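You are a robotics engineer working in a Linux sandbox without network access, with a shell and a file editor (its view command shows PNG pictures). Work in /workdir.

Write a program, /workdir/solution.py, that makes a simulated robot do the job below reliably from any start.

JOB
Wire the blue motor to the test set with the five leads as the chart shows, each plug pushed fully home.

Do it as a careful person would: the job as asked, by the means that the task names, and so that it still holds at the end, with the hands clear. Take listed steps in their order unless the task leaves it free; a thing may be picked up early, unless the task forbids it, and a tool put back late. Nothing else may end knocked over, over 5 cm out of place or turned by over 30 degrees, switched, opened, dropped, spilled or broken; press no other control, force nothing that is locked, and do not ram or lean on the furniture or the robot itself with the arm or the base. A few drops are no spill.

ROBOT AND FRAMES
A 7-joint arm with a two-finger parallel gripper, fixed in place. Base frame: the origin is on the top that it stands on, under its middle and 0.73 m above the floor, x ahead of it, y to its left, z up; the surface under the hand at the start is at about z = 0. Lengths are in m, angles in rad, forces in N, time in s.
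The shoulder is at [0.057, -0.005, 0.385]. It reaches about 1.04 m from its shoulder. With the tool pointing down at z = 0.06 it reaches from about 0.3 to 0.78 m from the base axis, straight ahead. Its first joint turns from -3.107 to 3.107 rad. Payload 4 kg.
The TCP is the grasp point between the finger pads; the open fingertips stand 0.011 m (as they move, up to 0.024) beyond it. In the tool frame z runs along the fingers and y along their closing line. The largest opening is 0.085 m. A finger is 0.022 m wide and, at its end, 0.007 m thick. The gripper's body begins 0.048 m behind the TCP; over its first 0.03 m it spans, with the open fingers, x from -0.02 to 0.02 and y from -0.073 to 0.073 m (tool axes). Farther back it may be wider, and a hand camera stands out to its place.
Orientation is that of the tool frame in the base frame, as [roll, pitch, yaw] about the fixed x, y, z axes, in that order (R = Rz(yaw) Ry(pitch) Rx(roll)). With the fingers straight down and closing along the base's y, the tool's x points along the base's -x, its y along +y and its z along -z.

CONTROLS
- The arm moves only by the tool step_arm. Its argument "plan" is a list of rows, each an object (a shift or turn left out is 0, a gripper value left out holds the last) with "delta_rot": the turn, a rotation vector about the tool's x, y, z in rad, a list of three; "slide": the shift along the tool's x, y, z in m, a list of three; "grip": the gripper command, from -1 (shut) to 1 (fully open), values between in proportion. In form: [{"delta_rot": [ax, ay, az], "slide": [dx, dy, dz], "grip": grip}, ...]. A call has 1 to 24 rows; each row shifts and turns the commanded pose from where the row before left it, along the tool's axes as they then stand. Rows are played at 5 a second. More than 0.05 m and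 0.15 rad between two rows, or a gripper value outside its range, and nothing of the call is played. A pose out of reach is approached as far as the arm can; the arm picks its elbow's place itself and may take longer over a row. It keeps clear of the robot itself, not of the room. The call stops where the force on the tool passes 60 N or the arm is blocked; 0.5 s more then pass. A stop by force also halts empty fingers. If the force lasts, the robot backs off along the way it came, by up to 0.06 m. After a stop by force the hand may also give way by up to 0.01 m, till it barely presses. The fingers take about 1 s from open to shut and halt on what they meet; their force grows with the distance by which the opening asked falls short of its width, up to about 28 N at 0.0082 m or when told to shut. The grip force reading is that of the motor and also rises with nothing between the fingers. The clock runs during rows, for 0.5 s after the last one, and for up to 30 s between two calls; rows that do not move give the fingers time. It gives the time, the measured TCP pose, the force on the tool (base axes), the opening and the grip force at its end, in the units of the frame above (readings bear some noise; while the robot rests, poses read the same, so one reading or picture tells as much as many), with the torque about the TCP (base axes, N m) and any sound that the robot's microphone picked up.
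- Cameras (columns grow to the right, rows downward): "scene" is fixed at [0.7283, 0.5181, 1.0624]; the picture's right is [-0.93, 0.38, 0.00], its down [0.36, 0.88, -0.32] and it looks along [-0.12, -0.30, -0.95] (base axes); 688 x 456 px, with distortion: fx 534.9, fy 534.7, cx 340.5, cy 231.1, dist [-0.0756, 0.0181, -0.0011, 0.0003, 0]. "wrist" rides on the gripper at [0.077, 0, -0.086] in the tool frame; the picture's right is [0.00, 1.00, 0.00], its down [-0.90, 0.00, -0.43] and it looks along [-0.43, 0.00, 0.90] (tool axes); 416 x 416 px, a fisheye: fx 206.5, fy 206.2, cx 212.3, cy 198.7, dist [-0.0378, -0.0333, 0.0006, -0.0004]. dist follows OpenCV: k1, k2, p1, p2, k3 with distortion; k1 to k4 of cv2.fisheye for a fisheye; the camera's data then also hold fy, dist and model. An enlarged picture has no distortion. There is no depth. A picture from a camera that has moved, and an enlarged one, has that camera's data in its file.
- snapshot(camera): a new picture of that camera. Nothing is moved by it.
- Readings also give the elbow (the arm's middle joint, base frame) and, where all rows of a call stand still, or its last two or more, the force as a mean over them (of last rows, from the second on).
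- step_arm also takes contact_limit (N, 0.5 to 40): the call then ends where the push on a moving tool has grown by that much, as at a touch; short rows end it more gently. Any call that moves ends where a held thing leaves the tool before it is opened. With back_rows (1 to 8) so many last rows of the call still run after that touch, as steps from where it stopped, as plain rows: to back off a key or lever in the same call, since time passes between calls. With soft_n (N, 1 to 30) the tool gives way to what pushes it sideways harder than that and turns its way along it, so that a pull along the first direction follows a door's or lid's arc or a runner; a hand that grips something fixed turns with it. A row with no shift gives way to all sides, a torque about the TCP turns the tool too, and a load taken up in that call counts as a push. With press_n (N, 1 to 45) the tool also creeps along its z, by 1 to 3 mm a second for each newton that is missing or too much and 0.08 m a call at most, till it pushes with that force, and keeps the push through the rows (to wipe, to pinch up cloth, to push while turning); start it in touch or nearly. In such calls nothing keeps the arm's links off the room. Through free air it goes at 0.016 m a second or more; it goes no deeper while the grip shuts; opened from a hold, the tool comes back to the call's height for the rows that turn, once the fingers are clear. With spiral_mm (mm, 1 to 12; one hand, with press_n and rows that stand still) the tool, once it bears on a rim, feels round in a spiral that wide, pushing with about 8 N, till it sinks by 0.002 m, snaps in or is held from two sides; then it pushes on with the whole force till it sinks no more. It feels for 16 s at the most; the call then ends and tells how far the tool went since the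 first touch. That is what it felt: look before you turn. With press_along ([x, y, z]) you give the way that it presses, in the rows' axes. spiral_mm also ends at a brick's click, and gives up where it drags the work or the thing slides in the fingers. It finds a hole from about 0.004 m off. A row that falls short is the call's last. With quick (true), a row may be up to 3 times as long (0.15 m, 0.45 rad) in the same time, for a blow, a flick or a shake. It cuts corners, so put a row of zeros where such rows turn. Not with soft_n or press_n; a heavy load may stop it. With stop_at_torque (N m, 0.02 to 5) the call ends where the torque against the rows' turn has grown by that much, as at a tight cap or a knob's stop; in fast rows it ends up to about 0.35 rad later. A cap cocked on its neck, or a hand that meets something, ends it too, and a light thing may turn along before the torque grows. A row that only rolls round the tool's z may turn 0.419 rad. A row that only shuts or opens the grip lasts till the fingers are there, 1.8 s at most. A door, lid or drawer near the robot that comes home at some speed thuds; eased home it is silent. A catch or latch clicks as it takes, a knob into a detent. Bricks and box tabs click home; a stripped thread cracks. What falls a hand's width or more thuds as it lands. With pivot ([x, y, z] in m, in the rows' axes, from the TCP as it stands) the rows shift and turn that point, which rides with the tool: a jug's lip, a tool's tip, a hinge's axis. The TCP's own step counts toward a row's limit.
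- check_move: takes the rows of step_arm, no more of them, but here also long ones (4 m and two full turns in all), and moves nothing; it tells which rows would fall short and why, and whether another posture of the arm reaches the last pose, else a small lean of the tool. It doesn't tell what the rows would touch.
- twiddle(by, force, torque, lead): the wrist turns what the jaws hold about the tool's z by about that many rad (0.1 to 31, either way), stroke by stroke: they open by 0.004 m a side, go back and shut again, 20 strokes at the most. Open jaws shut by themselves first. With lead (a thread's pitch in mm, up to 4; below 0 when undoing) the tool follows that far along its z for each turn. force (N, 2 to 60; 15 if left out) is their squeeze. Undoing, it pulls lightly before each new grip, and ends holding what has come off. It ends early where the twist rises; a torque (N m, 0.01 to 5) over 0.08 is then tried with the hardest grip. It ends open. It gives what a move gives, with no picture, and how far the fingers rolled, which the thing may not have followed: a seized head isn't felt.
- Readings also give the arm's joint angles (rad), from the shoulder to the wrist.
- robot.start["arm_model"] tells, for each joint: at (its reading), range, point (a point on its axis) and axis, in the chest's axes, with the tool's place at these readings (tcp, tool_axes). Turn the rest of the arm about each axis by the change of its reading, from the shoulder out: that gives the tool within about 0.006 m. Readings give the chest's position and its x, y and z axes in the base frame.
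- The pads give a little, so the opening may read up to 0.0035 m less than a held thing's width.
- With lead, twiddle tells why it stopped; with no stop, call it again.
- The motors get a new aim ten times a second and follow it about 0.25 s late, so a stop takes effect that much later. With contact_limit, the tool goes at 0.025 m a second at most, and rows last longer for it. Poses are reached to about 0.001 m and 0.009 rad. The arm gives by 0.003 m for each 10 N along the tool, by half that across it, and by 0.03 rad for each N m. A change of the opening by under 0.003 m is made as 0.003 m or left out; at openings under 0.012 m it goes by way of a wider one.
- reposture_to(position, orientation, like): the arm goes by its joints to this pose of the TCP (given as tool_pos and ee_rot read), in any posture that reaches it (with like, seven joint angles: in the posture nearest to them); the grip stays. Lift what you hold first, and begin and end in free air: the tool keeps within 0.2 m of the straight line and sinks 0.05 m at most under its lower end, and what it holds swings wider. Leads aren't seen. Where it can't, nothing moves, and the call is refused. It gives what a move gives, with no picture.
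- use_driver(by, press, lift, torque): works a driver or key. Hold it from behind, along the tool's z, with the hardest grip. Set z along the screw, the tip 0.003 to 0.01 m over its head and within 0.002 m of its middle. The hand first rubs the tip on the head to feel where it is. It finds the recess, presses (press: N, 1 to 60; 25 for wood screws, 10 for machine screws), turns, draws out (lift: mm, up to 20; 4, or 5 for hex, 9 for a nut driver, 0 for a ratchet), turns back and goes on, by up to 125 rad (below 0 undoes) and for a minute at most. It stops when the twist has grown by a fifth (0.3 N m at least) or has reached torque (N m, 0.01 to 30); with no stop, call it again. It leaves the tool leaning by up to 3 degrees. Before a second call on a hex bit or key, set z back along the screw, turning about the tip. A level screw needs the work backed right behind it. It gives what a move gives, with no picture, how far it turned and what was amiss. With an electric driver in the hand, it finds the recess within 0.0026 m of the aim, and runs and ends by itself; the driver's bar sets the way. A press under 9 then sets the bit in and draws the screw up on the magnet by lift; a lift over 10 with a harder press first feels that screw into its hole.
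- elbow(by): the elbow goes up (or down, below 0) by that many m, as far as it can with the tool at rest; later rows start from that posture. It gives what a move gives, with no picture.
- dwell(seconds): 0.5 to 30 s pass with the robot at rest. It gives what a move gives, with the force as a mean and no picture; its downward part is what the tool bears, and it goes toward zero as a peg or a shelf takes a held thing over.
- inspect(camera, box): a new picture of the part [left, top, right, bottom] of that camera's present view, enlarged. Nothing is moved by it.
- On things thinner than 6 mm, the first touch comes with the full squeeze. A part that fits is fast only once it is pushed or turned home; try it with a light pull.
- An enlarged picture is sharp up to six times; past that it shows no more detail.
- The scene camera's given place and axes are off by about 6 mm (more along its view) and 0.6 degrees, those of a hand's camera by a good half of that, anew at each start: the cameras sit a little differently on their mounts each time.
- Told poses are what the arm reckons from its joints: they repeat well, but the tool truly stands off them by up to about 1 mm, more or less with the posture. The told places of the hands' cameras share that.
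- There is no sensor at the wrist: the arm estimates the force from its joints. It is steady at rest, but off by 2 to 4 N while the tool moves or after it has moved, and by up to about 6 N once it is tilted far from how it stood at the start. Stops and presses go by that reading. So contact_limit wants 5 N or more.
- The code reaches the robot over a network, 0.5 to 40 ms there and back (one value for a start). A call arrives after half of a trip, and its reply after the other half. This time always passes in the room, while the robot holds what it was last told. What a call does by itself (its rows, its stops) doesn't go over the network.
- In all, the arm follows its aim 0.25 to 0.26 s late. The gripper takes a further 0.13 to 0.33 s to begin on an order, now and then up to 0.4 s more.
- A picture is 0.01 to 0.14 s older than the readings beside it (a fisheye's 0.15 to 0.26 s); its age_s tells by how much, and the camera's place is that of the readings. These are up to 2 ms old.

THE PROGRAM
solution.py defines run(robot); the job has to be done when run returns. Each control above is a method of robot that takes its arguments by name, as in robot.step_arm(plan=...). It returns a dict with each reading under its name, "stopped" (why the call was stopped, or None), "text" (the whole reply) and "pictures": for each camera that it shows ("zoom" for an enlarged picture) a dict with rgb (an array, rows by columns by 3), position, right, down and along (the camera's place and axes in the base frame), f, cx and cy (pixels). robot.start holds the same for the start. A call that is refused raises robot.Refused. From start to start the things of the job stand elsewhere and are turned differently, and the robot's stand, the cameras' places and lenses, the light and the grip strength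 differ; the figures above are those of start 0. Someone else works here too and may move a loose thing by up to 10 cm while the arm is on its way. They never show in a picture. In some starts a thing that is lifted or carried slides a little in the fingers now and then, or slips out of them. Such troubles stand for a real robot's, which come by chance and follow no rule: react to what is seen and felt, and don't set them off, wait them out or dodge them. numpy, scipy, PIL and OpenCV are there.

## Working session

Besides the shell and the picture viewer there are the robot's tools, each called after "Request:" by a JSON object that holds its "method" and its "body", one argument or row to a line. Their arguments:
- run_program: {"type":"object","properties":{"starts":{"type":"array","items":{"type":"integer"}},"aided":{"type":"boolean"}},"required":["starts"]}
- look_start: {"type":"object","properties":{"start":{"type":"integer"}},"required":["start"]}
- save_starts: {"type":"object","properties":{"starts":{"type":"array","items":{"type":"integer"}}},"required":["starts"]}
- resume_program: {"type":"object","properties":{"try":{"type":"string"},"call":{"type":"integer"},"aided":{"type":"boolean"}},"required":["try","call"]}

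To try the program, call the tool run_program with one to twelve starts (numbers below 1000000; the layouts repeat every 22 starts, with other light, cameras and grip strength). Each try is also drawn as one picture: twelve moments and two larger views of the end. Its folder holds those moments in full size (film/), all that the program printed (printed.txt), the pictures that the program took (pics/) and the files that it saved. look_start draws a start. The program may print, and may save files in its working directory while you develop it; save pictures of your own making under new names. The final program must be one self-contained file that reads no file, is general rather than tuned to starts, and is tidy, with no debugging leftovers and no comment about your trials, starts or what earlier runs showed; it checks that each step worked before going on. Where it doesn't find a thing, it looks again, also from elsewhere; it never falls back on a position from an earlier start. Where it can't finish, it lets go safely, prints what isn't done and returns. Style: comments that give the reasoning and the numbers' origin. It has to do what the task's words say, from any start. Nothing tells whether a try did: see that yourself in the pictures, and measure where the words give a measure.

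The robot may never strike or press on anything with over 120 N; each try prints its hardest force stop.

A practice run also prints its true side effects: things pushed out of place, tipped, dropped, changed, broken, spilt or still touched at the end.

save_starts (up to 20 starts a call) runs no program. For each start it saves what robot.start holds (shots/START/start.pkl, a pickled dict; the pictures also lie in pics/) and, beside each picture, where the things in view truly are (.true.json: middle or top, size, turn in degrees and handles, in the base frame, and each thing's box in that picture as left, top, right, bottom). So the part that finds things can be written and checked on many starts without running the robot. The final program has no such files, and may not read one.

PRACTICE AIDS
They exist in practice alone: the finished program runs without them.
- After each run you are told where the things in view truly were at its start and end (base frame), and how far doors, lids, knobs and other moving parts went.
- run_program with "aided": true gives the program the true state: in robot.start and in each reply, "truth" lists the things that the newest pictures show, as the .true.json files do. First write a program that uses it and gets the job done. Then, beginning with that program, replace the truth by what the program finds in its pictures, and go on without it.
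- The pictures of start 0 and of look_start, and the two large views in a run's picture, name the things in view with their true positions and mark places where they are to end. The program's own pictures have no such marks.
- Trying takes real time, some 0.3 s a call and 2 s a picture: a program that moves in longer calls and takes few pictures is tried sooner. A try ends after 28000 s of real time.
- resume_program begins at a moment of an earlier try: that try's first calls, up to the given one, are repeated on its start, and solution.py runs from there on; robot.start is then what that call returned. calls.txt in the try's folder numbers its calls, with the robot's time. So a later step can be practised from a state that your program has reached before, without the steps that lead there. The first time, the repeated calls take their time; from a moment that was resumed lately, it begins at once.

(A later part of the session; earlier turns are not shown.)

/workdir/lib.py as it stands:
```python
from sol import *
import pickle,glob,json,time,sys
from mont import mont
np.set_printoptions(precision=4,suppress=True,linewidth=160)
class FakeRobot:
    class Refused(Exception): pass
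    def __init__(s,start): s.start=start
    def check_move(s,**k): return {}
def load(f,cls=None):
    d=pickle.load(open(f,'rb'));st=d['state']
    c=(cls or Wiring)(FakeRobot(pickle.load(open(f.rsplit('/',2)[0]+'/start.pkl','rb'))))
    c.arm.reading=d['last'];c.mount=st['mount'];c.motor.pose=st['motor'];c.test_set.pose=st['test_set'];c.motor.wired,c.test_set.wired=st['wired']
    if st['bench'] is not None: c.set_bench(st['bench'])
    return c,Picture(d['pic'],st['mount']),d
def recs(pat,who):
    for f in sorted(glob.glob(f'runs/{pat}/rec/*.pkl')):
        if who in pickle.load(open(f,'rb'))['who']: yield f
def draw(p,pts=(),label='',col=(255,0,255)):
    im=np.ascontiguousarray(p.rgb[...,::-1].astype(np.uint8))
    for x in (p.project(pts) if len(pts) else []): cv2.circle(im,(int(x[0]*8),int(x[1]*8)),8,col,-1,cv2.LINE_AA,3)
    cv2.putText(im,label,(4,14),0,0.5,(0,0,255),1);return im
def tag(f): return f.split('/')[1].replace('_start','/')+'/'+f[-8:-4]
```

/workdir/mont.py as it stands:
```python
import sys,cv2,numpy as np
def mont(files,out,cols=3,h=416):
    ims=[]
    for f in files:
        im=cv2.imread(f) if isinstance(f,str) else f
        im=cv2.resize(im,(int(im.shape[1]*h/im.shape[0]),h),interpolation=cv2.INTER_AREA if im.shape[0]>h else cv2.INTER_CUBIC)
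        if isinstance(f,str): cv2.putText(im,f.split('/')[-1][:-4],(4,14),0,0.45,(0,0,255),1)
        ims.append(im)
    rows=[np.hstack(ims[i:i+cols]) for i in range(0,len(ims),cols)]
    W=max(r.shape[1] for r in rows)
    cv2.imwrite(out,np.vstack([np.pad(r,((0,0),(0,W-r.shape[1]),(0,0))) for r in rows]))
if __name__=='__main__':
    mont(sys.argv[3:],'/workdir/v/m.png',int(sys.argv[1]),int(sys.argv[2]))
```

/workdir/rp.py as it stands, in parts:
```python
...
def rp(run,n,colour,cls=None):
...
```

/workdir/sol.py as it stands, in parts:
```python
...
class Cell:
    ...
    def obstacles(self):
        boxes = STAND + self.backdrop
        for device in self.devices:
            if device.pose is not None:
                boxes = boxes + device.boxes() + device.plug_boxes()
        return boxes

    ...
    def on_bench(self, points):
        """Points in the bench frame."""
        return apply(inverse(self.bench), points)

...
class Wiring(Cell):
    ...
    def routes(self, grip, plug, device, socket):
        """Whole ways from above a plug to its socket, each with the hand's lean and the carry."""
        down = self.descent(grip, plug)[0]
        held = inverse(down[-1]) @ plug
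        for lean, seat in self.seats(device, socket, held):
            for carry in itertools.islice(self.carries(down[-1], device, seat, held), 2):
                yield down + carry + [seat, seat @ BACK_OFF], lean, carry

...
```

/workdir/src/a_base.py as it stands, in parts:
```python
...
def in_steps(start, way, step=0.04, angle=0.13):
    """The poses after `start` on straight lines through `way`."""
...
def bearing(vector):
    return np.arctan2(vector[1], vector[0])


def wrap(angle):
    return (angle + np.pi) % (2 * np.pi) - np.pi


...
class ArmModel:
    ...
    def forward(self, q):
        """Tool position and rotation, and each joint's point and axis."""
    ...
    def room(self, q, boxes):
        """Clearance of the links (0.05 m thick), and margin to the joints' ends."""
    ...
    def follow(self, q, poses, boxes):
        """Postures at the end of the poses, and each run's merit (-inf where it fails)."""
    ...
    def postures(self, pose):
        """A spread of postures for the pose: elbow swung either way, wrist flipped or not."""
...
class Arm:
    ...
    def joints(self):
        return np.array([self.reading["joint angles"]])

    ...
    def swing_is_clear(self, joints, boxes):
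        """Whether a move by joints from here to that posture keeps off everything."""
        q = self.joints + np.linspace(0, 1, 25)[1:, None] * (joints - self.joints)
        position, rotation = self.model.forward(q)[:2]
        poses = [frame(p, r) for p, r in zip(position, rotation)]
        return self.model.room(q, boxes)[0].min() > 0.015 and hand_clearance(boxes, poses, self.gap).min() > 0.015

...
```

View /workdir/v/m.png

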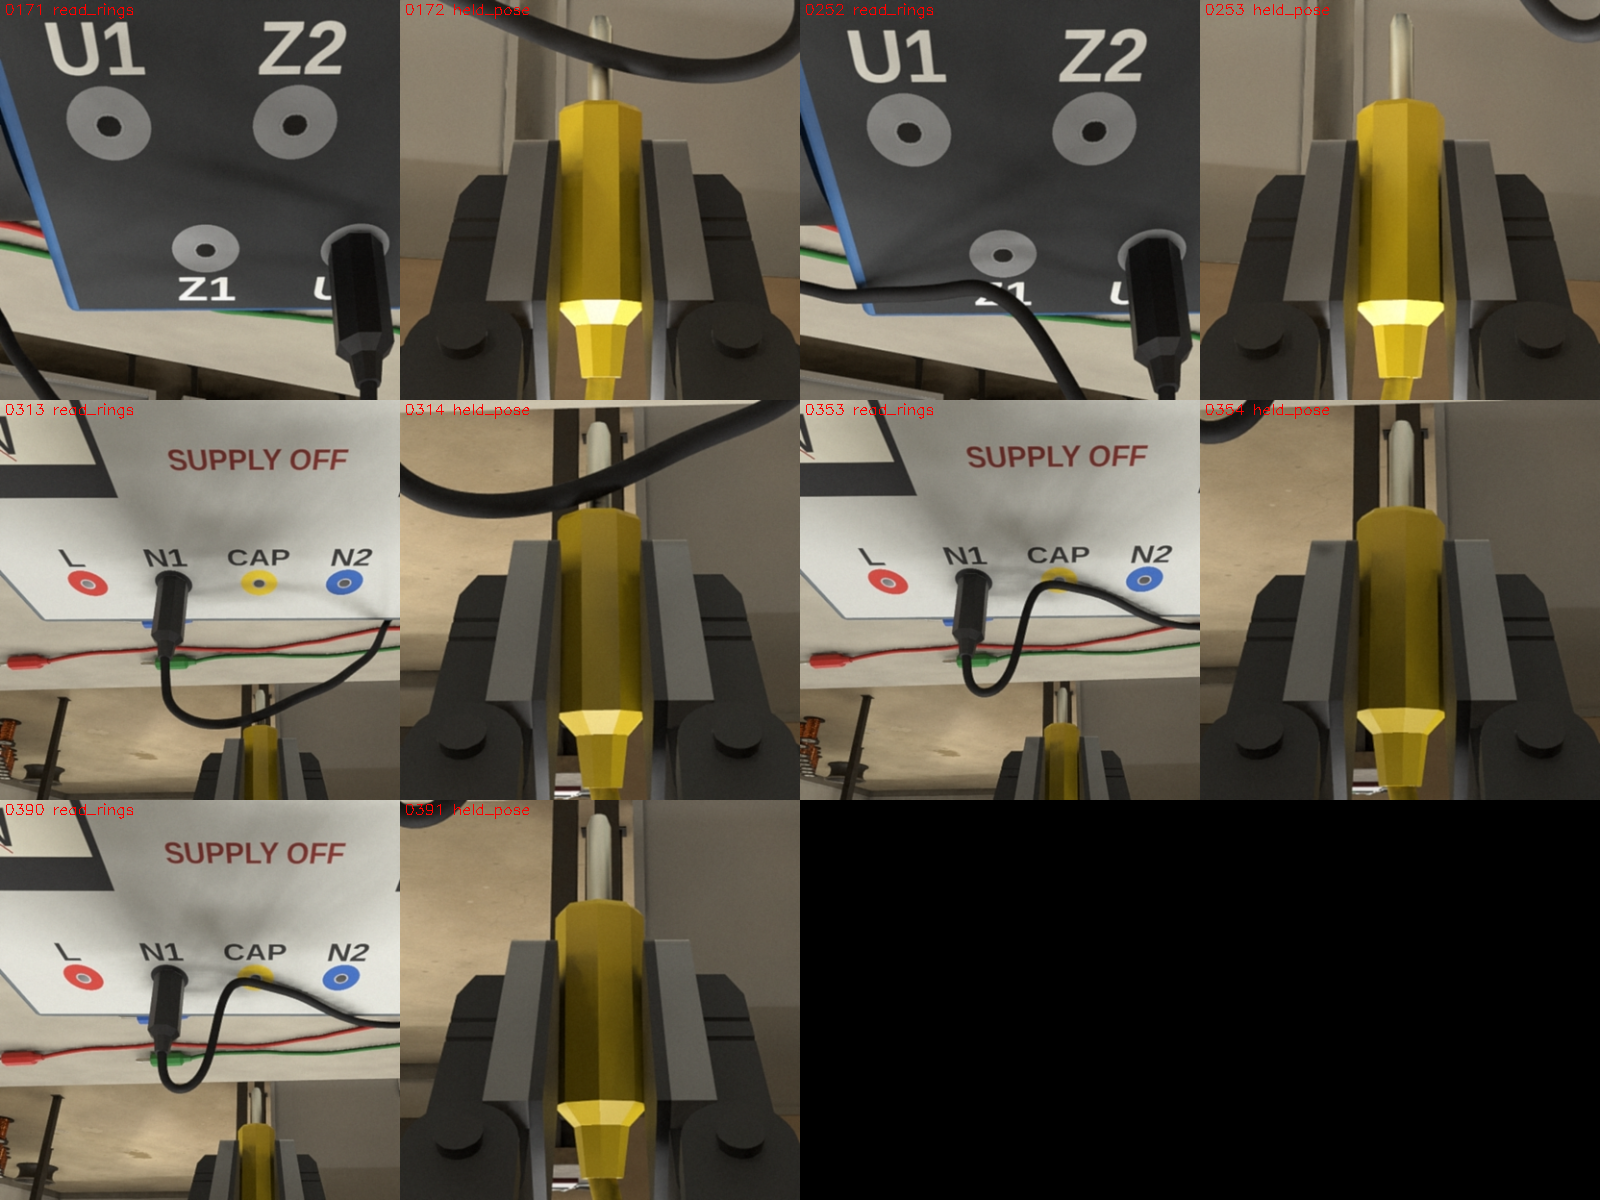

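```bash
cd /workdir && ls runs/00[789]* runs/011* -d; for r in 007_start15 008_start15 009_start15 011_start10; do echo == $r; ls runs/$r/pics | tr '\n' ' ' | cut -c1-600; echo; done; cut -c1-170 runs/011_start10/log.txt | tail -40
```

```text
runs/007_start13
runs/007_start15
runs/008_start15
runs/009_start15
runs/011_start10
== 007_start15
000_scene.json 000_scene.png 000_wrist.json 000_wrist.png 001_zoom.json 001_zoom.png 006_zoom.json 006_zoom.png 020_zoom.json 020_zoom.png 029_zoom.json 029_zoom.png 

== 008_start15
000_scene.json 000_scene.png 000_wrist.json 000_wrist.png 001_zoom.json 001_zoom.png 026_zoom.json 026_zoom.png 

== 009_start15
027_scene.json 027_scene.png 028_zoom.json 028_zoom.png 030_zoom.json 030_zoom.png 

== 011_start10
000_scene.json 000_scene.png 000_wrist.json 000_wrist.png 012_zoom.json 012_zoom.png 028_zoom.json 028_zoom.png 033_zoom.json 033_zoom.png 043_zoom.json 043_zoom.png 

repost t 11.4 p [0.1785, 0.1764, 0.2256] F [0.7, 1.1, 1.7] gap 0.0852 0.1 q [0.576, 0.136, -0.436, 2.466, 0.11, 0.552, -0.956] []
go t 13.8 p [0.1794, 0.1768, 0.1763] F [-0.3, 0.2, 0.3] gap 0.0236 0.1 q [0.218, 0.508, -1.004, 2.529, 0.958, 0.527, -1.902] ['out of reach, approached as far as the arm 
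go t 15.1 p [0.1804, 0.1778, 0.1669] F [-0.6, -0.5, 0.7] gap 0.0236 0.2 q [0.077, 0.972, -1.497, 2.531, 1.244, 1.049, -2.351] ['out of reach, approached as far as the arm
grip t 16.4 p [0.1803, 0.1778, 0.1669] F [-0.6, -0.5, 0.7] gap 0.0 23.6 q [0.077, 0.972, -1.496, 2.531, 1.244, 1.049, -2.351] ['mean force: [-0.59, -0.5, 0.67]']
go t 17.4 p [0.1779, 0.1851, 0.1507] F [0.4, -0.4, 1.3] gap 0.0 23.1 q [0.136, 1.094, -1.501, 2.525, 1.318, 1.145, -2.454] ['out of reach, approached as far as the arm ca
go t 18.1 p [0.1771, 0.1875, 0.1421] F [0.5, 0.1, 1.0] gap 0.0 23.2 q [0.162, 1.148, -1.497, 2.529, 1.36, 1.185, -2.499] ['out of reach, approached as far as the arm can:
grip t 19.4 p [0.1771, 0.1876, 0.1421] F [0.2, -0.1, 1.4] gap 0.024 0.2 q [0.162, 1.147, -1.497, 2.531, 1.36, 1.183, -2.506] ['mean force: [0.28, -0.04, 1.39]']
go t 21.7 p [0.1761, 0.1879, 0.392] F [0.1, -0.2, -0.4] gap 0.024 0.0 q [-0.157, 0.834, -2.203, 2.042, 0.632, 1.656, -2.054] []
repost t 28.3 p [0.7852, 0.2789, 0.1785] F [-0.7, -1.2, 0.8] gap 0.024 0.1 q [0.436, 1.134, 0.005, 0.74, 0.208, 0.965, -0.372] []
go t 30.0 p [0.7852, 0.2785, 0.0567] F [-0.2, -1.0, 1.8] gap 0.024 0.0 q [0.45, 1.3, 0.037, 0.771, 0.218, 0.771, -0.422] []
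go t 31.4 p [0.7871, 0.2793, 0.0461] F [6.4, 1.3, 0.1] gap 0.0236 0.1 q [0.449, 1.321, 0.037, 0.756, 0.216, 0.764, -0.417] ['stopped in row 2: the force on the tool chang
grip t 32.5 p [0.7855, 0.2788, 0.0475] F [0.2, -0.8, 2.4] gap 0.0 23.2 q [0.449, 1.314, 0.037, 0.768, 0.216, 0.759, -0.417] ['mean force: [2.74, -0.1, 1.4]']
go t 33.6 p [0.7861, 0.2987, 0.0786] F [0.4, -2.0, 1.6] gap 0.0 23.5 q [0.475, 1.293, 0.037, 0.71, 0.211, 0.841, -0.424] []
go t 35.8 p [0.7598, 0.3599, 0.0798] F [-1.8, -2.1, 3.1] gap 0.0 23.0 q [0.895, 1.325, 0.611, 1.513, 0.023, -0.579, -0.716] []
go t 37.1 p [0.7656, 0.3723, 0.0915] F [-2.0, -2.3, 3.8] gap 0.0 23.5 q [0.908, 1.314, 0.625, 1.484, 0.037, -0.541, -0.726] []
go t 38.4 p [0.7715, 0.3843, 0.1033] F [-0.2, -2.1, 3.5] gap 0.0 23.6 q [0.909, 1.297, 0.621, 1.449, 0.044, -0.49, -0.724] []
go t 39.6 p [0.7782, 0.3961, 0.115] F [-2.2, -2.6, 3.4] gap 0.0 23.9 q [0.908, 1.279, 0.613, 1.405, 0.047, -0.426, -0.726] []
go t 40.9 p [0.7837, 0.4081, 0.1277] F [-2.1, -1.8, 3.1] gap 0.0 23.0 q [0.909, 1.265, 0.611, 1.367, 0.059, -0.377, -0.717] []
go t 42.1 p [0.7895, 0.4207, 0.1403] F [-1.2, -1.8, 3.3] gap 0.0 23.5 q [0.909, 1.253, 0.604, 1.323, 0.066, -0.323, -0.714] []
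go t 43.4 p [0.7959, 0.432, 0.1517] F [-1.2, -2.1, 3.8] gap 0.0 23.5 q [0.899, 1.241, 0.588, 1.281, 0.075, -0.279, -0.716] []
go t 44.7 p [0.8015, 0.4441, 0.1637] F [-0.7, -2.4, 3.9] gap 0.0 23.0 q [0.894, 1.23, 0.574, 1.227, 0.087, -0.215, -0.709] []
go t 46.1 p [0.8077, 0.4569, 0.1759] F [-1.1, -3.1, 3.6] gap 0.0 23.2 q [0.895, 1.23, 0.576, 1.171, 0.086, -0.161, -0.705] []
go t 47.3 p [0.814, 0.4679, 0.1878] F [-0.9, -2.8, 3.9] gap 0.0 23.4 q [0.89, 1.227, 0.569, 1.121, 0.087, -0.113, -0.703] []
go t 48.6 p [0.8198, 0.4805, 0.2] F [-0.7, -2.4, 3.3] gap 0.0 24.0 q [0.88, 1.225, 0.55, 1.051, 0.098, -0.04, -0.695] []
go t 49.9 p [0.8256, 0.4914, 0.2117] F [-1.7, -2.5, 3.9] gap 0.0 23.4 q [0.866, 1.223, 0.527, 0.99, 0.101, 0.012, -0.688] []
go t 51.3 p [0.832, 0.5038, 0.2239] F [-1.4, -2.5, 3.3] gap 0.0 23.3 q [0.862, 1.234, 0.525, 0.92, 0.101, 0.07, -0.682] []
go t 52.5 p [0.838, 0.5159, 0.2355] F [-0.7, -2.4, 3.1] gap 0.0 23.6 q [0.845, 1.243, 0.501, 0.829, 0.108, 0.152, -0.665] []
go t 53.8 p [0.8436, 0.5281, 0.2474] F [-1.1, -2.2, 4.7] gap 0.0 23.7 q [0.836, 1.26, 0.496, 0.733, 0.101, 0.229, -0.668] []
go t 55.0 p [0.8493, 0.5394, 0.2596] F [-1.0, -2.8, 2.8] gap 0.0 23.4 q [0.813, 1.276, 0.464, 0.639, 0.103, 0.297, -0.639] []
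go t 56.2 p [0.8553, 0.5521, 0.2718] F [-0.6, -1.8, 4.1] gap 0.0 23.3 q [0.799, 1.309, 0.457, 0.511, 0.101, 0.384, -0.628] []
```

```bash
cd /workdir && python mont.py 3 520 runs/011_start10/pics/012_zoom.png runs/011_start10/pics/028_zoom.png runs/011_start10/pics/043_zoom.png runs/009_start15/pics/028_zoom.png runs/009_start15/pics/030_zoom.png runs/008_start15/pics/026_zoom.png; tail -22 runs/009_start15/log.txt | cut -c1-130
```

```text
go t 32.8 p [0.6803, 0.4498, 0.1523] F [-1.2, -0.5, -0.1] gap 0.0135 38.4 q [1.283, 1.279, 0.909, 1.616, 0.162, -0.41, -1.138] []
go t 35.0 p [0.6879, 0.458, 0.1698] F [-2.4, -0.5, -1.7] gap 0.0135 37.6 q [1.26, 1.234, 0.885, 1.58, 0.199, -0.358, -1.126] []
go t 36.4 p [0.6958, 0.4655, 0.1894] F [-1.7, -0.8, -1.6] gap 0.0135 37.5 q [1.239, 1.19, 0.862, 1.543, 0.234, -0.307, -1.114] []
go t 37.8 p [0.7037, 0.4727, 0.21] F [-0.4, 0.5, -0.9] gap 0.0135 37.6 q [1.215, 1.147, 0.833, 1.501, 0.271, -0.25, -1.1] []
go t 39.3 p [0.7124, 0.4775, 0.2281] F [-1.3, -6.3, 0.3] gap 0.0135 38.2 q [1.199, 1.121, 0.819, 1.468, 0.286, -0.213, -1.089] []
go t 40.7 p [0.7161, 0.4833, 0.2402] F [-10.7, -7.8, -7.7] gap 0.0132 38.2 q [1.157, 1.073, 0.749, 1.419, 0.34, -0.129, -1.065] []
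go t 42.1 p [0.7205, 0.4873, 0.2554] F [-16.7, -14.1, -10.6] gap 0.0132 37.9 q [1.14, 1.047, 0.719, 1.384, 0.354, -0.077, -1.051] 
go t 44.1 p [0.7257, 0.4838, 0.2405] F [-9.3, -7.0, -3.6] gap 0.0132 38.0 q [1.117, 1.066, 0.7, 1.367, 0.356, -0.07, -1.025] ['sto
```

View /workdir/v/m.png

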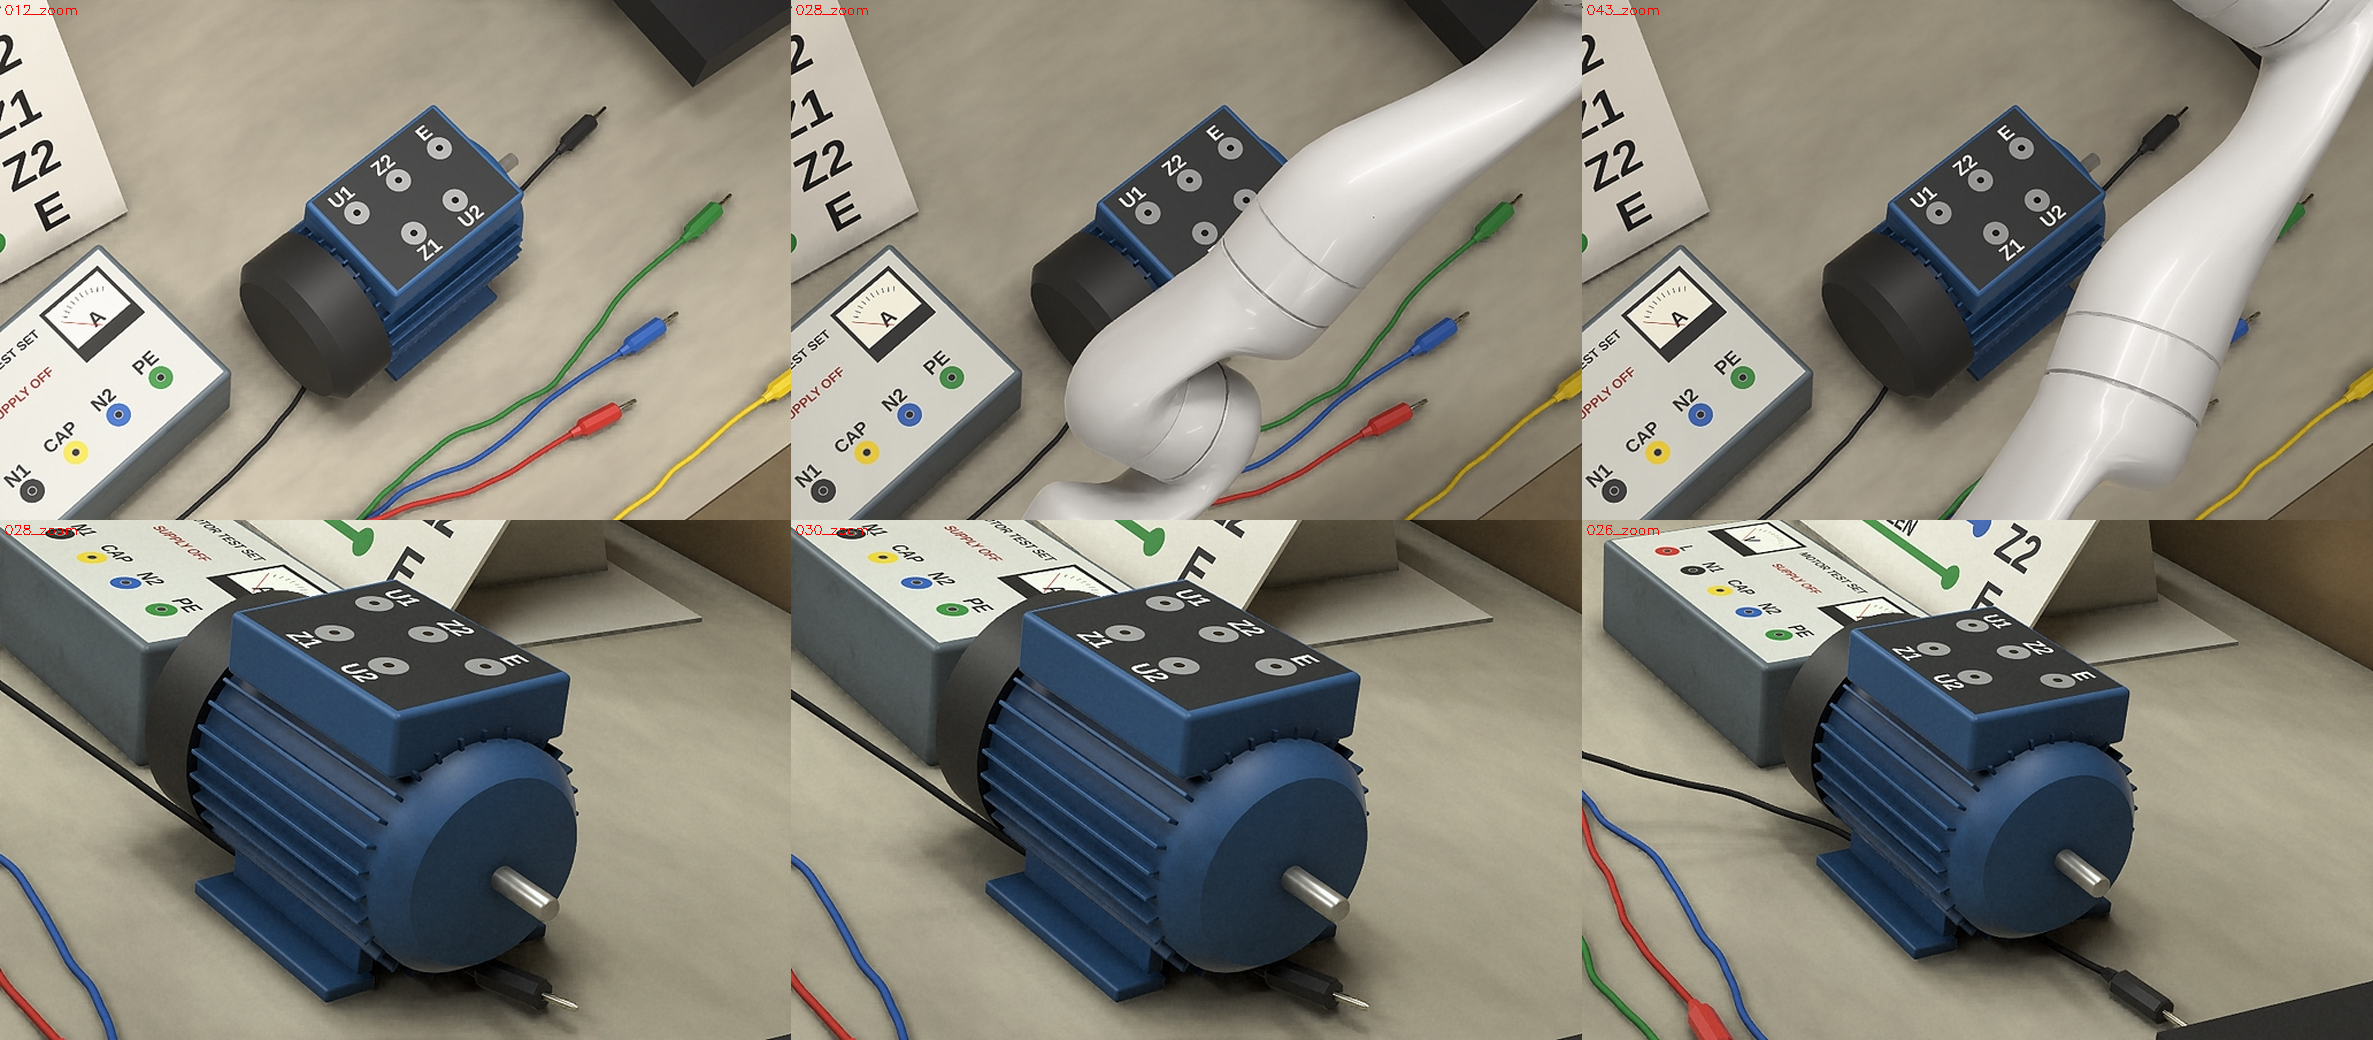

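```bash
cd /workdir && for x in "27 465 475" "22 397 440" "26 47 56" "36 325 335"; do set -- $x; echo "== $1"; awk -v a=$2 -v b=$3 '/^[0-9]/{n=$1} n>=a&&n<=b' runs/015_start$1/log.txt | cut -c1-210 | head -16; done; python - <<'E'
from lib import *
for r in sorted(glob.glob('runs/015*')):
    for f in recs(r[5:],'held_pose'):
        print(r[-2:],pickle.load(open(f,'rb'))['last']['gripper_force'],end='; ');break
E
```

```text
== 27
465 step t 748.4 p [0.3944, 0.1433, 0.0595] F [0.6, 0.4, -0.5] gap 0.0198 q [0.4, 0.8, 0.0, 2.1, -0.1, 0.2, 2.1] de/put_down/attempt/<genexpr>/play 
DBG ===== red motor
466 step t 750.3 p [0.3937, 0.1425, 0.2746] F [-0.8, 0.4, 1.1] gap 0.0198 q [0.5, 0.3, 0.2, 2.0, -0.1, 0.9, 2.0] /go_to/rise/attempt/<genexpr>/play 
468 step t 751.2 p [0.4197, 0.1264, 0.2816] F [1.0, 0.2, 1.0] gap 0.0198 q [0.3, 0.4, 0.2, 1.8, -0.2, 1.0, 2.3] travel/move/attempt/<genexpr>/play 
469 step t 751.9 p [0.4219, 0.1252, 0.2816] F [0.5, 0.2, 0.6] gap 0.0198 q [0.3, 0.4, 0.2, 1.8, -0.2, 1.1, 2.3] /go_to/move/attempt/<genexpr>/play 
470 dwel t 752.9 p [0.4217, 0.1251, 0.2814] F [0.5, 0.2, 0.6] gap 0.0198 q [0.3, 0.4, 0.2, 1.8, -0.2, 1.1, 2.3] plug/overlook/look_down/go_to/rest 
471 pic wrist f 206.5 work/wire/find_plug/overlook/snapshot
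472 pic zoom f 1128.7 work/wire/find_plug/look_closer/enlarge
DBG noroute 12
474 step t 762.3 p [0.3924, 0.1441, 0.2734] F [-0.5, -1.3, 0.8] gap 0.0198 q [0.6, 0.3, 0.3, 2.0, -0.1, 0.9, 1.6] travel/move/attempt/<genexpr>/play 
DBG rough [0.015, 0.018, 0.0, 0.0, 0.0, 0.004] [[-0.39, -0.13], [-0.39, -0.11]]
475 step t 763.6 p [0.3923, 0.1442, 0.2734] F [-0.5, -1.2, 0.9] gap 0.04 q [0.6, 0.3, 0.3, 2.0, -0.1, 0.9, 1.6] re/move_aside/pick_up/open_to/play 
== 22
397 step t 630.1 p [0.6898, 0.2034, 0.0607] F [-1.2, 0.3, -1.9] gap 0.0207 q [0.7, 1.1, 0.1, 1.5, -2.0, -0.6, 1.0] de/put_down/attempt/<genexpr>/play ['hardest press of base, trunk or arm so far: 97 N', 'stops 
DBG ===== green test set
398 step t 631.9 p [0.69, 0.2025, 0.2757] F [-2.6, 0.4, -3.1] gap 0.0207 q [0.5, 0.8, -0.1, 1.4, -2.2, -0.9, 1.4] /go_to/rise/attempt/<genexpr>/play ['heard: thud', 'hardest press of base, trunk or arm so far: 
400 step t 633.7 p [0.7435, 0.2245, 0.2805] F [-2.7, -1.5, -1.8] gap 0.0207 q [0.1, 1.1, -0.8, 0.7, -2.4, -1.4, 2.6] travel/move/attempt/<genexpr>/play ['hardest press of base, trunk or arm so far: 97 N', 'stop
401 step t 634.4 p [0.7433, 0.2239, 0.2818] F [-2.6, -1.8, -1.7] gap 0.0207 q [0.1, 1.1, -0.8, 0.7, -2.4, -1.4, 2.6] /go_to/move/attempt/<genexpr>/play ['hardest press of base, trunk or arm so far: 97 N', 'stop
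402 dwel t 635.4 p [0.7434, 0.224, 0.2819] F [-2.4, -1.7, -1.5] gap 0.0207 q [0.1, 1.1, -0.8, 0.7, -2.4, -1.4, 2.6] plug/overlook/look_down/go_to/rest ['hardest press of base, trunk or arm so far: 97 N', 'stops
403 pic wrist f 206.5 work/wire/find_plug/overlook/snapshot
404 pic zoom f 1180.1 work/wire/find_plug/look_closer/enlarge
DBG noroute 12
405 repo t 659.2 p [0.7231, 0.1849, 0.276] F [-1.2, 0.7, -0.8] gap 0.02 q [0.5, 1.3, 1.2, 0.3, -0.8, 1.8, -1.6] k/wire/move_aside/travel/reposture ['heard: thud', 'hardest press of base, trunk or arm so far: 97
DBG rough [0.007, 0.018, 0.349, 0.0, 0.0, 0.004] [[0.06, -0.18], [0.08, -0.05]]
407 step t 660.4 p [0.7231, 0.1849, 0.276] F [-1.2, 0.7, -0.9] gap 0.04 q [0.5, 1.3, 1.2, 0.3, -0.8, 1.8, -1.6] re/move_aside/pick_up/open_to/play ['hardest press of base, trunk or arm so far: 97 N', 'stops so 
408 step t 662.1 p [0.7232, 0.1838, 0.076] F [-1.2, -0.4, 0.3] gap 0.04 q [0.7, 1.5, 1.2, 0.6, -0.8, 1.4, -1.6] ick_up/move/attempt/<genexpr>/play ['hardest press of base, trunk or arm so far: 97 N', 'stops so 
409 dwel t 663.1 p [0.7229, 0.1835, 0.076] F [-1.1, -0.7, -0.4] gap 0.04 q [0.7, 1.5, 1.2, 0.6, -0.8, 1.4, -1.6] work/wire/move_aside/pick_up/rest ['hardest press of base, trunk or arm so far: 97 N', 'stops so 
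410 pic zoom f 680.6 e/move_aside/pick_up/look_closer/enlarge
DBG TROUBLE the green plug has moved
== 26
47 pic wrist f 206.5 work/measure_edge/snapshot
DBG ===== black motor
49 step t 98.8 p [0.3107, 0.3356, 0.2806] F [-1.3, -0.8, -0.5] gap 0.0853 q [0.1, 0.9, -1.4, 1.7, 0.8, 1.4, 1.5] travel/move/attempt/<genexpr>/play 
50 step t 99.5 p [0.311, 0.3363, 0.2818] F [-1.6, 0.0, -0.6] gap 0.0853 q [0.1, 0.9, -1.4, 1.6, 0.7, 1.4, 1.5] /go_to/move/attempt/<genexpr>/play 
51 dwel t 100.5 p [0.311, 0.3361, 0.2817] F [-1.6, 0.0, -0.6] gap 0.0853 q [0.1, 0.9, -1.4, 1.6, 0.7, 1.4, 1.5] plug/overlook/look_down/go_to/rest 
52 pic wrist f 206.5 work/wire/find_plug/overlook/snapshot
53 pic zoom f 1143.2 work/wire/find_plug/look_closer/enlarge
DBG noroute 12
55 step t 107.1 p [0.2931, 0.2904, 0.2738] F [-1.6, 1.0, -1.2] gap 0.0853 q [0.0, 0.7, -1.4, 1.9, 0.8, 1.2, 1.2] travel/move/attempt/<genexpr>/play 
DBG rough [0.015, 0.018, 0.0, 0.0, 0.0, 0.004] [[-0.37, -0.17], [-0.39, -0.18]]
56 step t 108.6 p [0.2925, 0.29, 0.2734] F [-1.5, 0.8, -0.9] gap 0.04 q [0.0, 0.7, -1.4, 1.9, 0.8, 1.2, 1.2] re/move_aside/pick_up/open_to/play 
== 36
325 step t 490.2 p [0.5977, 0.1544, 0.2747] F [-0.9, 0.3, -0.9] gap 0.0 q [0.1, 0.7, 0.4, 1.6, -1.1, 1.1, -1.0] ecover/rise/attempt/<genexpr>/play 
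DBG ===== yellow test set
327 step t 493.8 p [0.6713, 0.2857, 0.2806] F [0.0, -1.1, -1.8] gap 0.0 q [0.6, 0.9, 0.4, 1.0, -0.2, 1.2, -0.3] travel/move/attempt/<genexpr>/play 
328 step t 494.5 p [0.6719, 0.2855, 0.2823] F [0.2, -0.5, -1.8] gap 0.0 q [0.6, 0.9, 0.4, 1.0, -0.2, 1.2, -0.3] /go_to/move/attempt/<genexpr>/play 
329 dwel t 495.5 p [0.6718, 0.2855, 0.282] F [0.1, -0.4, -1.7] gap 0.0 q [0.6, 0.9, 0.4, 1.0, -0.2, 1.2, -0.3] plug/overlook/look_down/go_to/rest 
330 pic wrist f 206.5 work/wire/find_plug/overlook/snapshot
331 pic zoom f 1139.0 work/wire/find_plug/look_closer/enlarge
DBG noroute 10
333 step t 503.6 p [0.6716, 0.2223, 0.2768] F [-0.7, 0.5, -0.7] gap 0.0 q [0.7, 1.1, 0.8, 0.6, -0.3, 1.6, -1.7] travel/move/attempt/<genexpr>/play 
DBG rough [0.015, 0.018, 0.349, 0.0, 0.0, 0.004] [[0.08, -0.21], [0.18, -0.14]]
334 step t 505.1 p [0.6716, 0.2222, 0.2768] F [-0.5, 0.4, -0.8] gap 0.0399 q [0.7, 1.1, 0.8, 0.6, -0.3, 1.6, -1.7] re/move_aside/pick_up/open_to/play 
335 step t 506.8 p [0.6725, 0.2227, 0.0753] F [-0.9, 1.0, 0.9] gap 0.0399 q [0.7, 1.3, 0.7, 0.8, -0.4, 1.3, -1.8] ick_up/move/attempt/<genexpr>/play 
22 35.0; 23 38.9; 24 44.9; 25 32.1; 26 29.4; 27 28.7; 30 28.3; 31 35.8; 33 37.6; 34 32.1; 36 26.8; 
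```

```bash
cd /workdir && cat > t.py <<'E'
from rp import *
for run,n,col,dv in (('015_start27',465,'red',0),('015_start26',47,'black',0),('015_start22',397,'green',1),('015_start36',325,'yellow',1)):
    c,plug=rp(run,n,col);dev=c.devices[dv];sock=CHART[col][1-dv]
    g=FINE_GRIPS[0];B=c.obstacles()+[BENCH]
    print(run,c.on_bench(plug.middle).round(3),round(np.degrees(wrap(plug.yaw-bearing(c.bench[:3,0])))),'q',c.arm.joints.round(1))
    for way,lean,carry in list(c.routes(g,plug.pose,dev,sock))[::2]:
        m=c.arm.model;q=m.postures(way[0]);out=[]
        for k in (3,4,5,6,7,9):
            out.append(round(float(m.follow(q,in_steps(way[0],way[:k]),B)[1].max(initial=-9)),2))
        mer=m.follow(q,in_steps(way[0],way),B)[1]
        back=m.follow(m.postures(way[-1]),in_steps(way[-1],way[::-1][:3]),B)[1].max(initial=-9)
        print('  ',round(np.degrees(lean)),len(q),out,'n',(mer>0).sum(),'swing',sum(c.arm.swing_is_clear(x,B) for x in q[mer>0]),'end',round(back,2))
E
python t.py
```

```text
015_start27 [-0.38  -0.136  0.006] 154 q [[ 0.3  0.4  0.2  1.8 -0.2  1.1  2.3]]
   -90 65 [-9.0, -9.0, -9.0, -9.0, -9.0, -9.0] n 0 swing 0 end 0.7
   -75 65 [-9.0, -9.0, -9.0, -9.0, -9.0, -9.0] n 0 swing 0 end 0.88
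   -105 65 [-9.0, -9.0, -9.0, -9.0, -9.0, -9.0] n 0 swing 0 end 0.19
   -60 65 [-9.0, -9.0, -9.0, -9.0, -9.0, -9.0] n 0 swing 0 end 1.0
   -120 65 [-9.0, -9.0, -9.0, -9.0, -9.0, -9.0] n 0 swing 0 end -9.0
   -45 65 [-9.0, -9.0, -9.0, -9.0, -9.0, -9.0] n 0 swing 0 end 1.0
015_start26 [-0.359 -0.174  0.006] 168 q [[ 0.1  0.9 -1.4  1.6  0.7  1.4  1.5]]
   -90 57 [-9.0, -9.0, -9.0, -9.0, -9.0, -9.0] n 0 swing 0 end 0.91
   -75 57 [-9.0, -9.0, -9.0, -9.0, -9.0, -9.0] n 0 swing 0 end 1.0
   -105 57 [-9.0, -9.0, -9.0, -9.0, -9.0, -9.0] n 0 swing 0 end 0.67
   -60 57 [-9.0, -9.0, -9.0, -9.0, -9.0, -9.0] n 0 swing 0 end 1.0
   -120 57 [-9.0, -9.0, -9.0, -9.0, -9.0, -9.0] n 0 swing 0 end -9.0
   -45 57 [-9.0, -9.0, -9.0, -9.0, -9.0, -9.0] n 0 swing 0 end 1.0
015_start22 [ 0.056 -0.162  0.006] -80 q [[ 0.1  1.1 -0.8  0.7 -2.4 -1.4  2.6]]
   -90 0 [-9.0, -9.0, -9.0, -9.0, -9.0, -9.0] n 0 swing 0 end 0.77
   -75 0 [-9.0, -9.0, -9.0, -9.0, -9.0, -9.0] n 0 swing 0 end 0.93
   -105 0 [-9.0, -9.0, -9.0, -9.0, -9.0, -9.0] n 0 swing 0 end 0.77
   -60 0 [-9.0, -9.0, -9.0, -9.0, -9.0, -9.0] n 0 swing 0 end 1.0
   -120 0 [-9.0, -9.0, -9.0, -9.0, -9.0, -9.0] n 0 swing 0 end 0.69
   -45 0 [-9.0, -9.0, -9.0, -9.0, -9.0, -9.0] n 0 swing 0 end 0.21
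015_start36 [ 0.081 -0.194  0.006] -82 q [[ 0.6  0.9  0.4  1.  -0.2  1.2 -0.3]]
   -90 0 [-9.0, -9.0, -9.0, -9.0, -9.0, -9.0] n 0 swing 0 end 0.91
   -75 0 [-9.0, -9.0, -9.0, -9.0, -9.0, -9.0] n 0 swing 0 end 0.87
   -105 0 [-9.0, -9.0, -9.0, -9.0, -9.0, -9.0] n 0 swing 0 end 1.0
   -60 0 [-9.0, -9.0, -9.0, -9.0, -9.0, -9.0] n 0 swing 0 end 0.97
   -120 0 [-9.0, -9.0, -9.0, -9.0, -9.0, -9.0] n 0 swing 0 end 1.0
```

```bash
cd /workdir && cat > t.py <<'E'
from rp import *
for run,n,col,dv in (('015_start27',465,'red',0),('015_start26',47,'black',0)):
    c,plug=rp(run,n,col);dev=c.devices[dv];sock=CHART[col][1-dv]
    g=FINE_GRIPS[0];B=c.obstacles()+[BENCH];m=c.arm.model
    pose=g.pose(plug.pose);q=m.postures(pose)
    free,margin=m.room(q,B)
    print(run,len(q),'tool',pose[:3,3].round(2),'z',pose[:3,2].round(2))
    for i in np.argsort(-np.minimum(free/.08,margin/.35))[:5]:
        P=m.forward(q[i:i+1])[2][0]
        print(q[i].round(2),free[i].round(3),margin[i].round(2),[round(float(m.room(q[i:i+1],[b])[0][0]),3) for b in B], c.on_bench(P[[3,5,6]]).round(2).tolist())
print(m.low,m.high)
E
python t.py
```

```text
015_start27 72 tool [0.4  0.13 0.02] z [-0.25  0.7  -0.67]
[-0.26  1.19 -0.07  1.85  2.26 -0.85 -0.17] 0.004 0.68 [0.248, 0.33, 0.192, 0.264, 0.004, 0.014, 0.014, 0.072, 0.11, 0.047, 0.05, 0.026, 0.029, 0.087, 0.09, 0.099, 0.189, 0.184, 0.157, 0.151, 0.102, 0.094, 0.128, 0.12, 0.069] [[-0.17, -0.28, 0.54], [-0.16, -0.24, 0.23], [-0.27, -0.19, 0.12]]
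[-0.27  1.19 -0.09  1.85  2.28 -0.84 -0.18] 0.004 0.68 [0.248, 0.331, 0.192, 0.262, 0.004, 0.014, 0.014, 0.072, 0.11, 0.047, 0.05, 0.026, 0.029, 0.087, 0.09, 0.099, 0.189, 0.184, 0.157, 0.151, 0.102, 0.094, 0.128, 0.12, 0.069] [[-0.17, -0.29, 0.54], [-0.16, -0.24, 0.23], [-0.27, -0.19, 0.12]]
[-0.18  1.18  0.05  1.85  2.16 -0.93 -0.09] 0.004 0.68 [0.248, 0.324, 0.192, 0.282, 0.004, 0.014, 0.014, 0.072, 0.11, 0.047, 0.05, 0.026, 0.029, 0.087, 0.09, 0.099, 0.189, 0.184, 0.157, 0.151, 0.102, 0.094, 0.128, 0.12, 0.069] [[-0.19, -0.26, 0.54], [-0.16, -0.24, 0.23], [-0.27, -0.19, 0.12]]
[-0.32  1.2  -0.16  1.84  2.35 -0.79 -0.24] 0.004 0.69 [0.248, 0.335, 0.192, 0.252, 0.004, 0.014, 0.014, 0.072, 0.11, 0.047, 0.05, 0.026, 0.029, 0.087, 0.09, 0.099, 0.189, 0.184, 0.157, 0.151, 0.102, 0.094, 0.128, 0.12, 0.069] [[-0.16, -0.3, 0.54], [-0.16, -0.24, 0.23], [-0.27, -0.19, 0.12]]
[-0.17  1.18  0.05  1.85  2.16 -0.94 -0.09] 0.004 0.68 [0.248, 0.324, 0.192, 0.283, 0.004, 0.014, 0.014, 0.072, 0.11, 0.047, 0.05, 0.026, 0.029, 0.087, 0.09, 0.099, 0.189, 0.184, 0.157, 0.151, 0.102, 0.094, 0.128, 0.12, 0.069] [[-0.19, -0.26, 0.54], [-0.16, -0.24, 0.23], [-0.27, -0.19, 0.12]]
015_start26 72 tool [0.31 0.29 0.02] z [-0.73  0.15 -0.67]
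[ 1.01  1.53  1.03  1.49  1.85 -1.86  0.2 ] 0.007 0.19 [0.229, 0.185, 0.183, 0.377, 0.009, 0.007, 0.009, 0.069, 0.134, 0.076, 0.069] [[-0.36, -0.11, 0.4], [-0.12, -0.23, 0.23], [-0.24, -0.2, 0.12]]
[-0.07  1.64 -1.12  1.44 -2.46 -1.26 -1.24] 0.007 0.56 [0.229, 0.334, 0.067, 0.119, 0.009, 0.007, 0.009, 0.069, 0.134, 0.076, 0.069] [[-0.17, -0.51, 0.36], [-0.12, -0.23, 0.23], [-0.24, -0.2, 0.12]]
[ 0.2   1.33 -0.46  1.45 -0.06  1.09  2.49] 0.007 0.57 [0.229, 0.3, 0.183, 0.201, 0.009, 0.007, 0.009, 0.069, 0.134, 0.076, 0.069] [[-0.19, -0.39, 0.49], [-0.12, -0.23, 0.23], [-0.24, -0.2, 0.12]]
[-0.11  1.74 -1.28  1.44  0.84  1.36  1.8 ] 0.007 0.46 [0.229, 0.334, 0.024, 0.104, 0.009, 0.007, 0.009, 0.069, 0.134, 0.076, 0.069] [[-0.18, -0.52, 0.32], [-0.12, -0.23, 0.23], [-0.24, -0.2, 0.12]]
[ 0.62  1.26  0.26  1.47 -0.75  1.31  3.02] 0.007 0.03 [0.229, 0.245, 0.183, 0.297, 0.009, 0.007, 0.009, 0.069, 0.134, 0.076, 0.069] [[-0.26, -0.24, 0.51], [-0.12, -0.23, 0.23], [-0.24, -0.2, 0.12]]
[-3.0543 -2.1991 -3.0543  0.0349 -3.0543 -2.042  -3.0543] [3.0543 2.1991 3.0543 2.5307 3.0543 2.042  3.0543]
```

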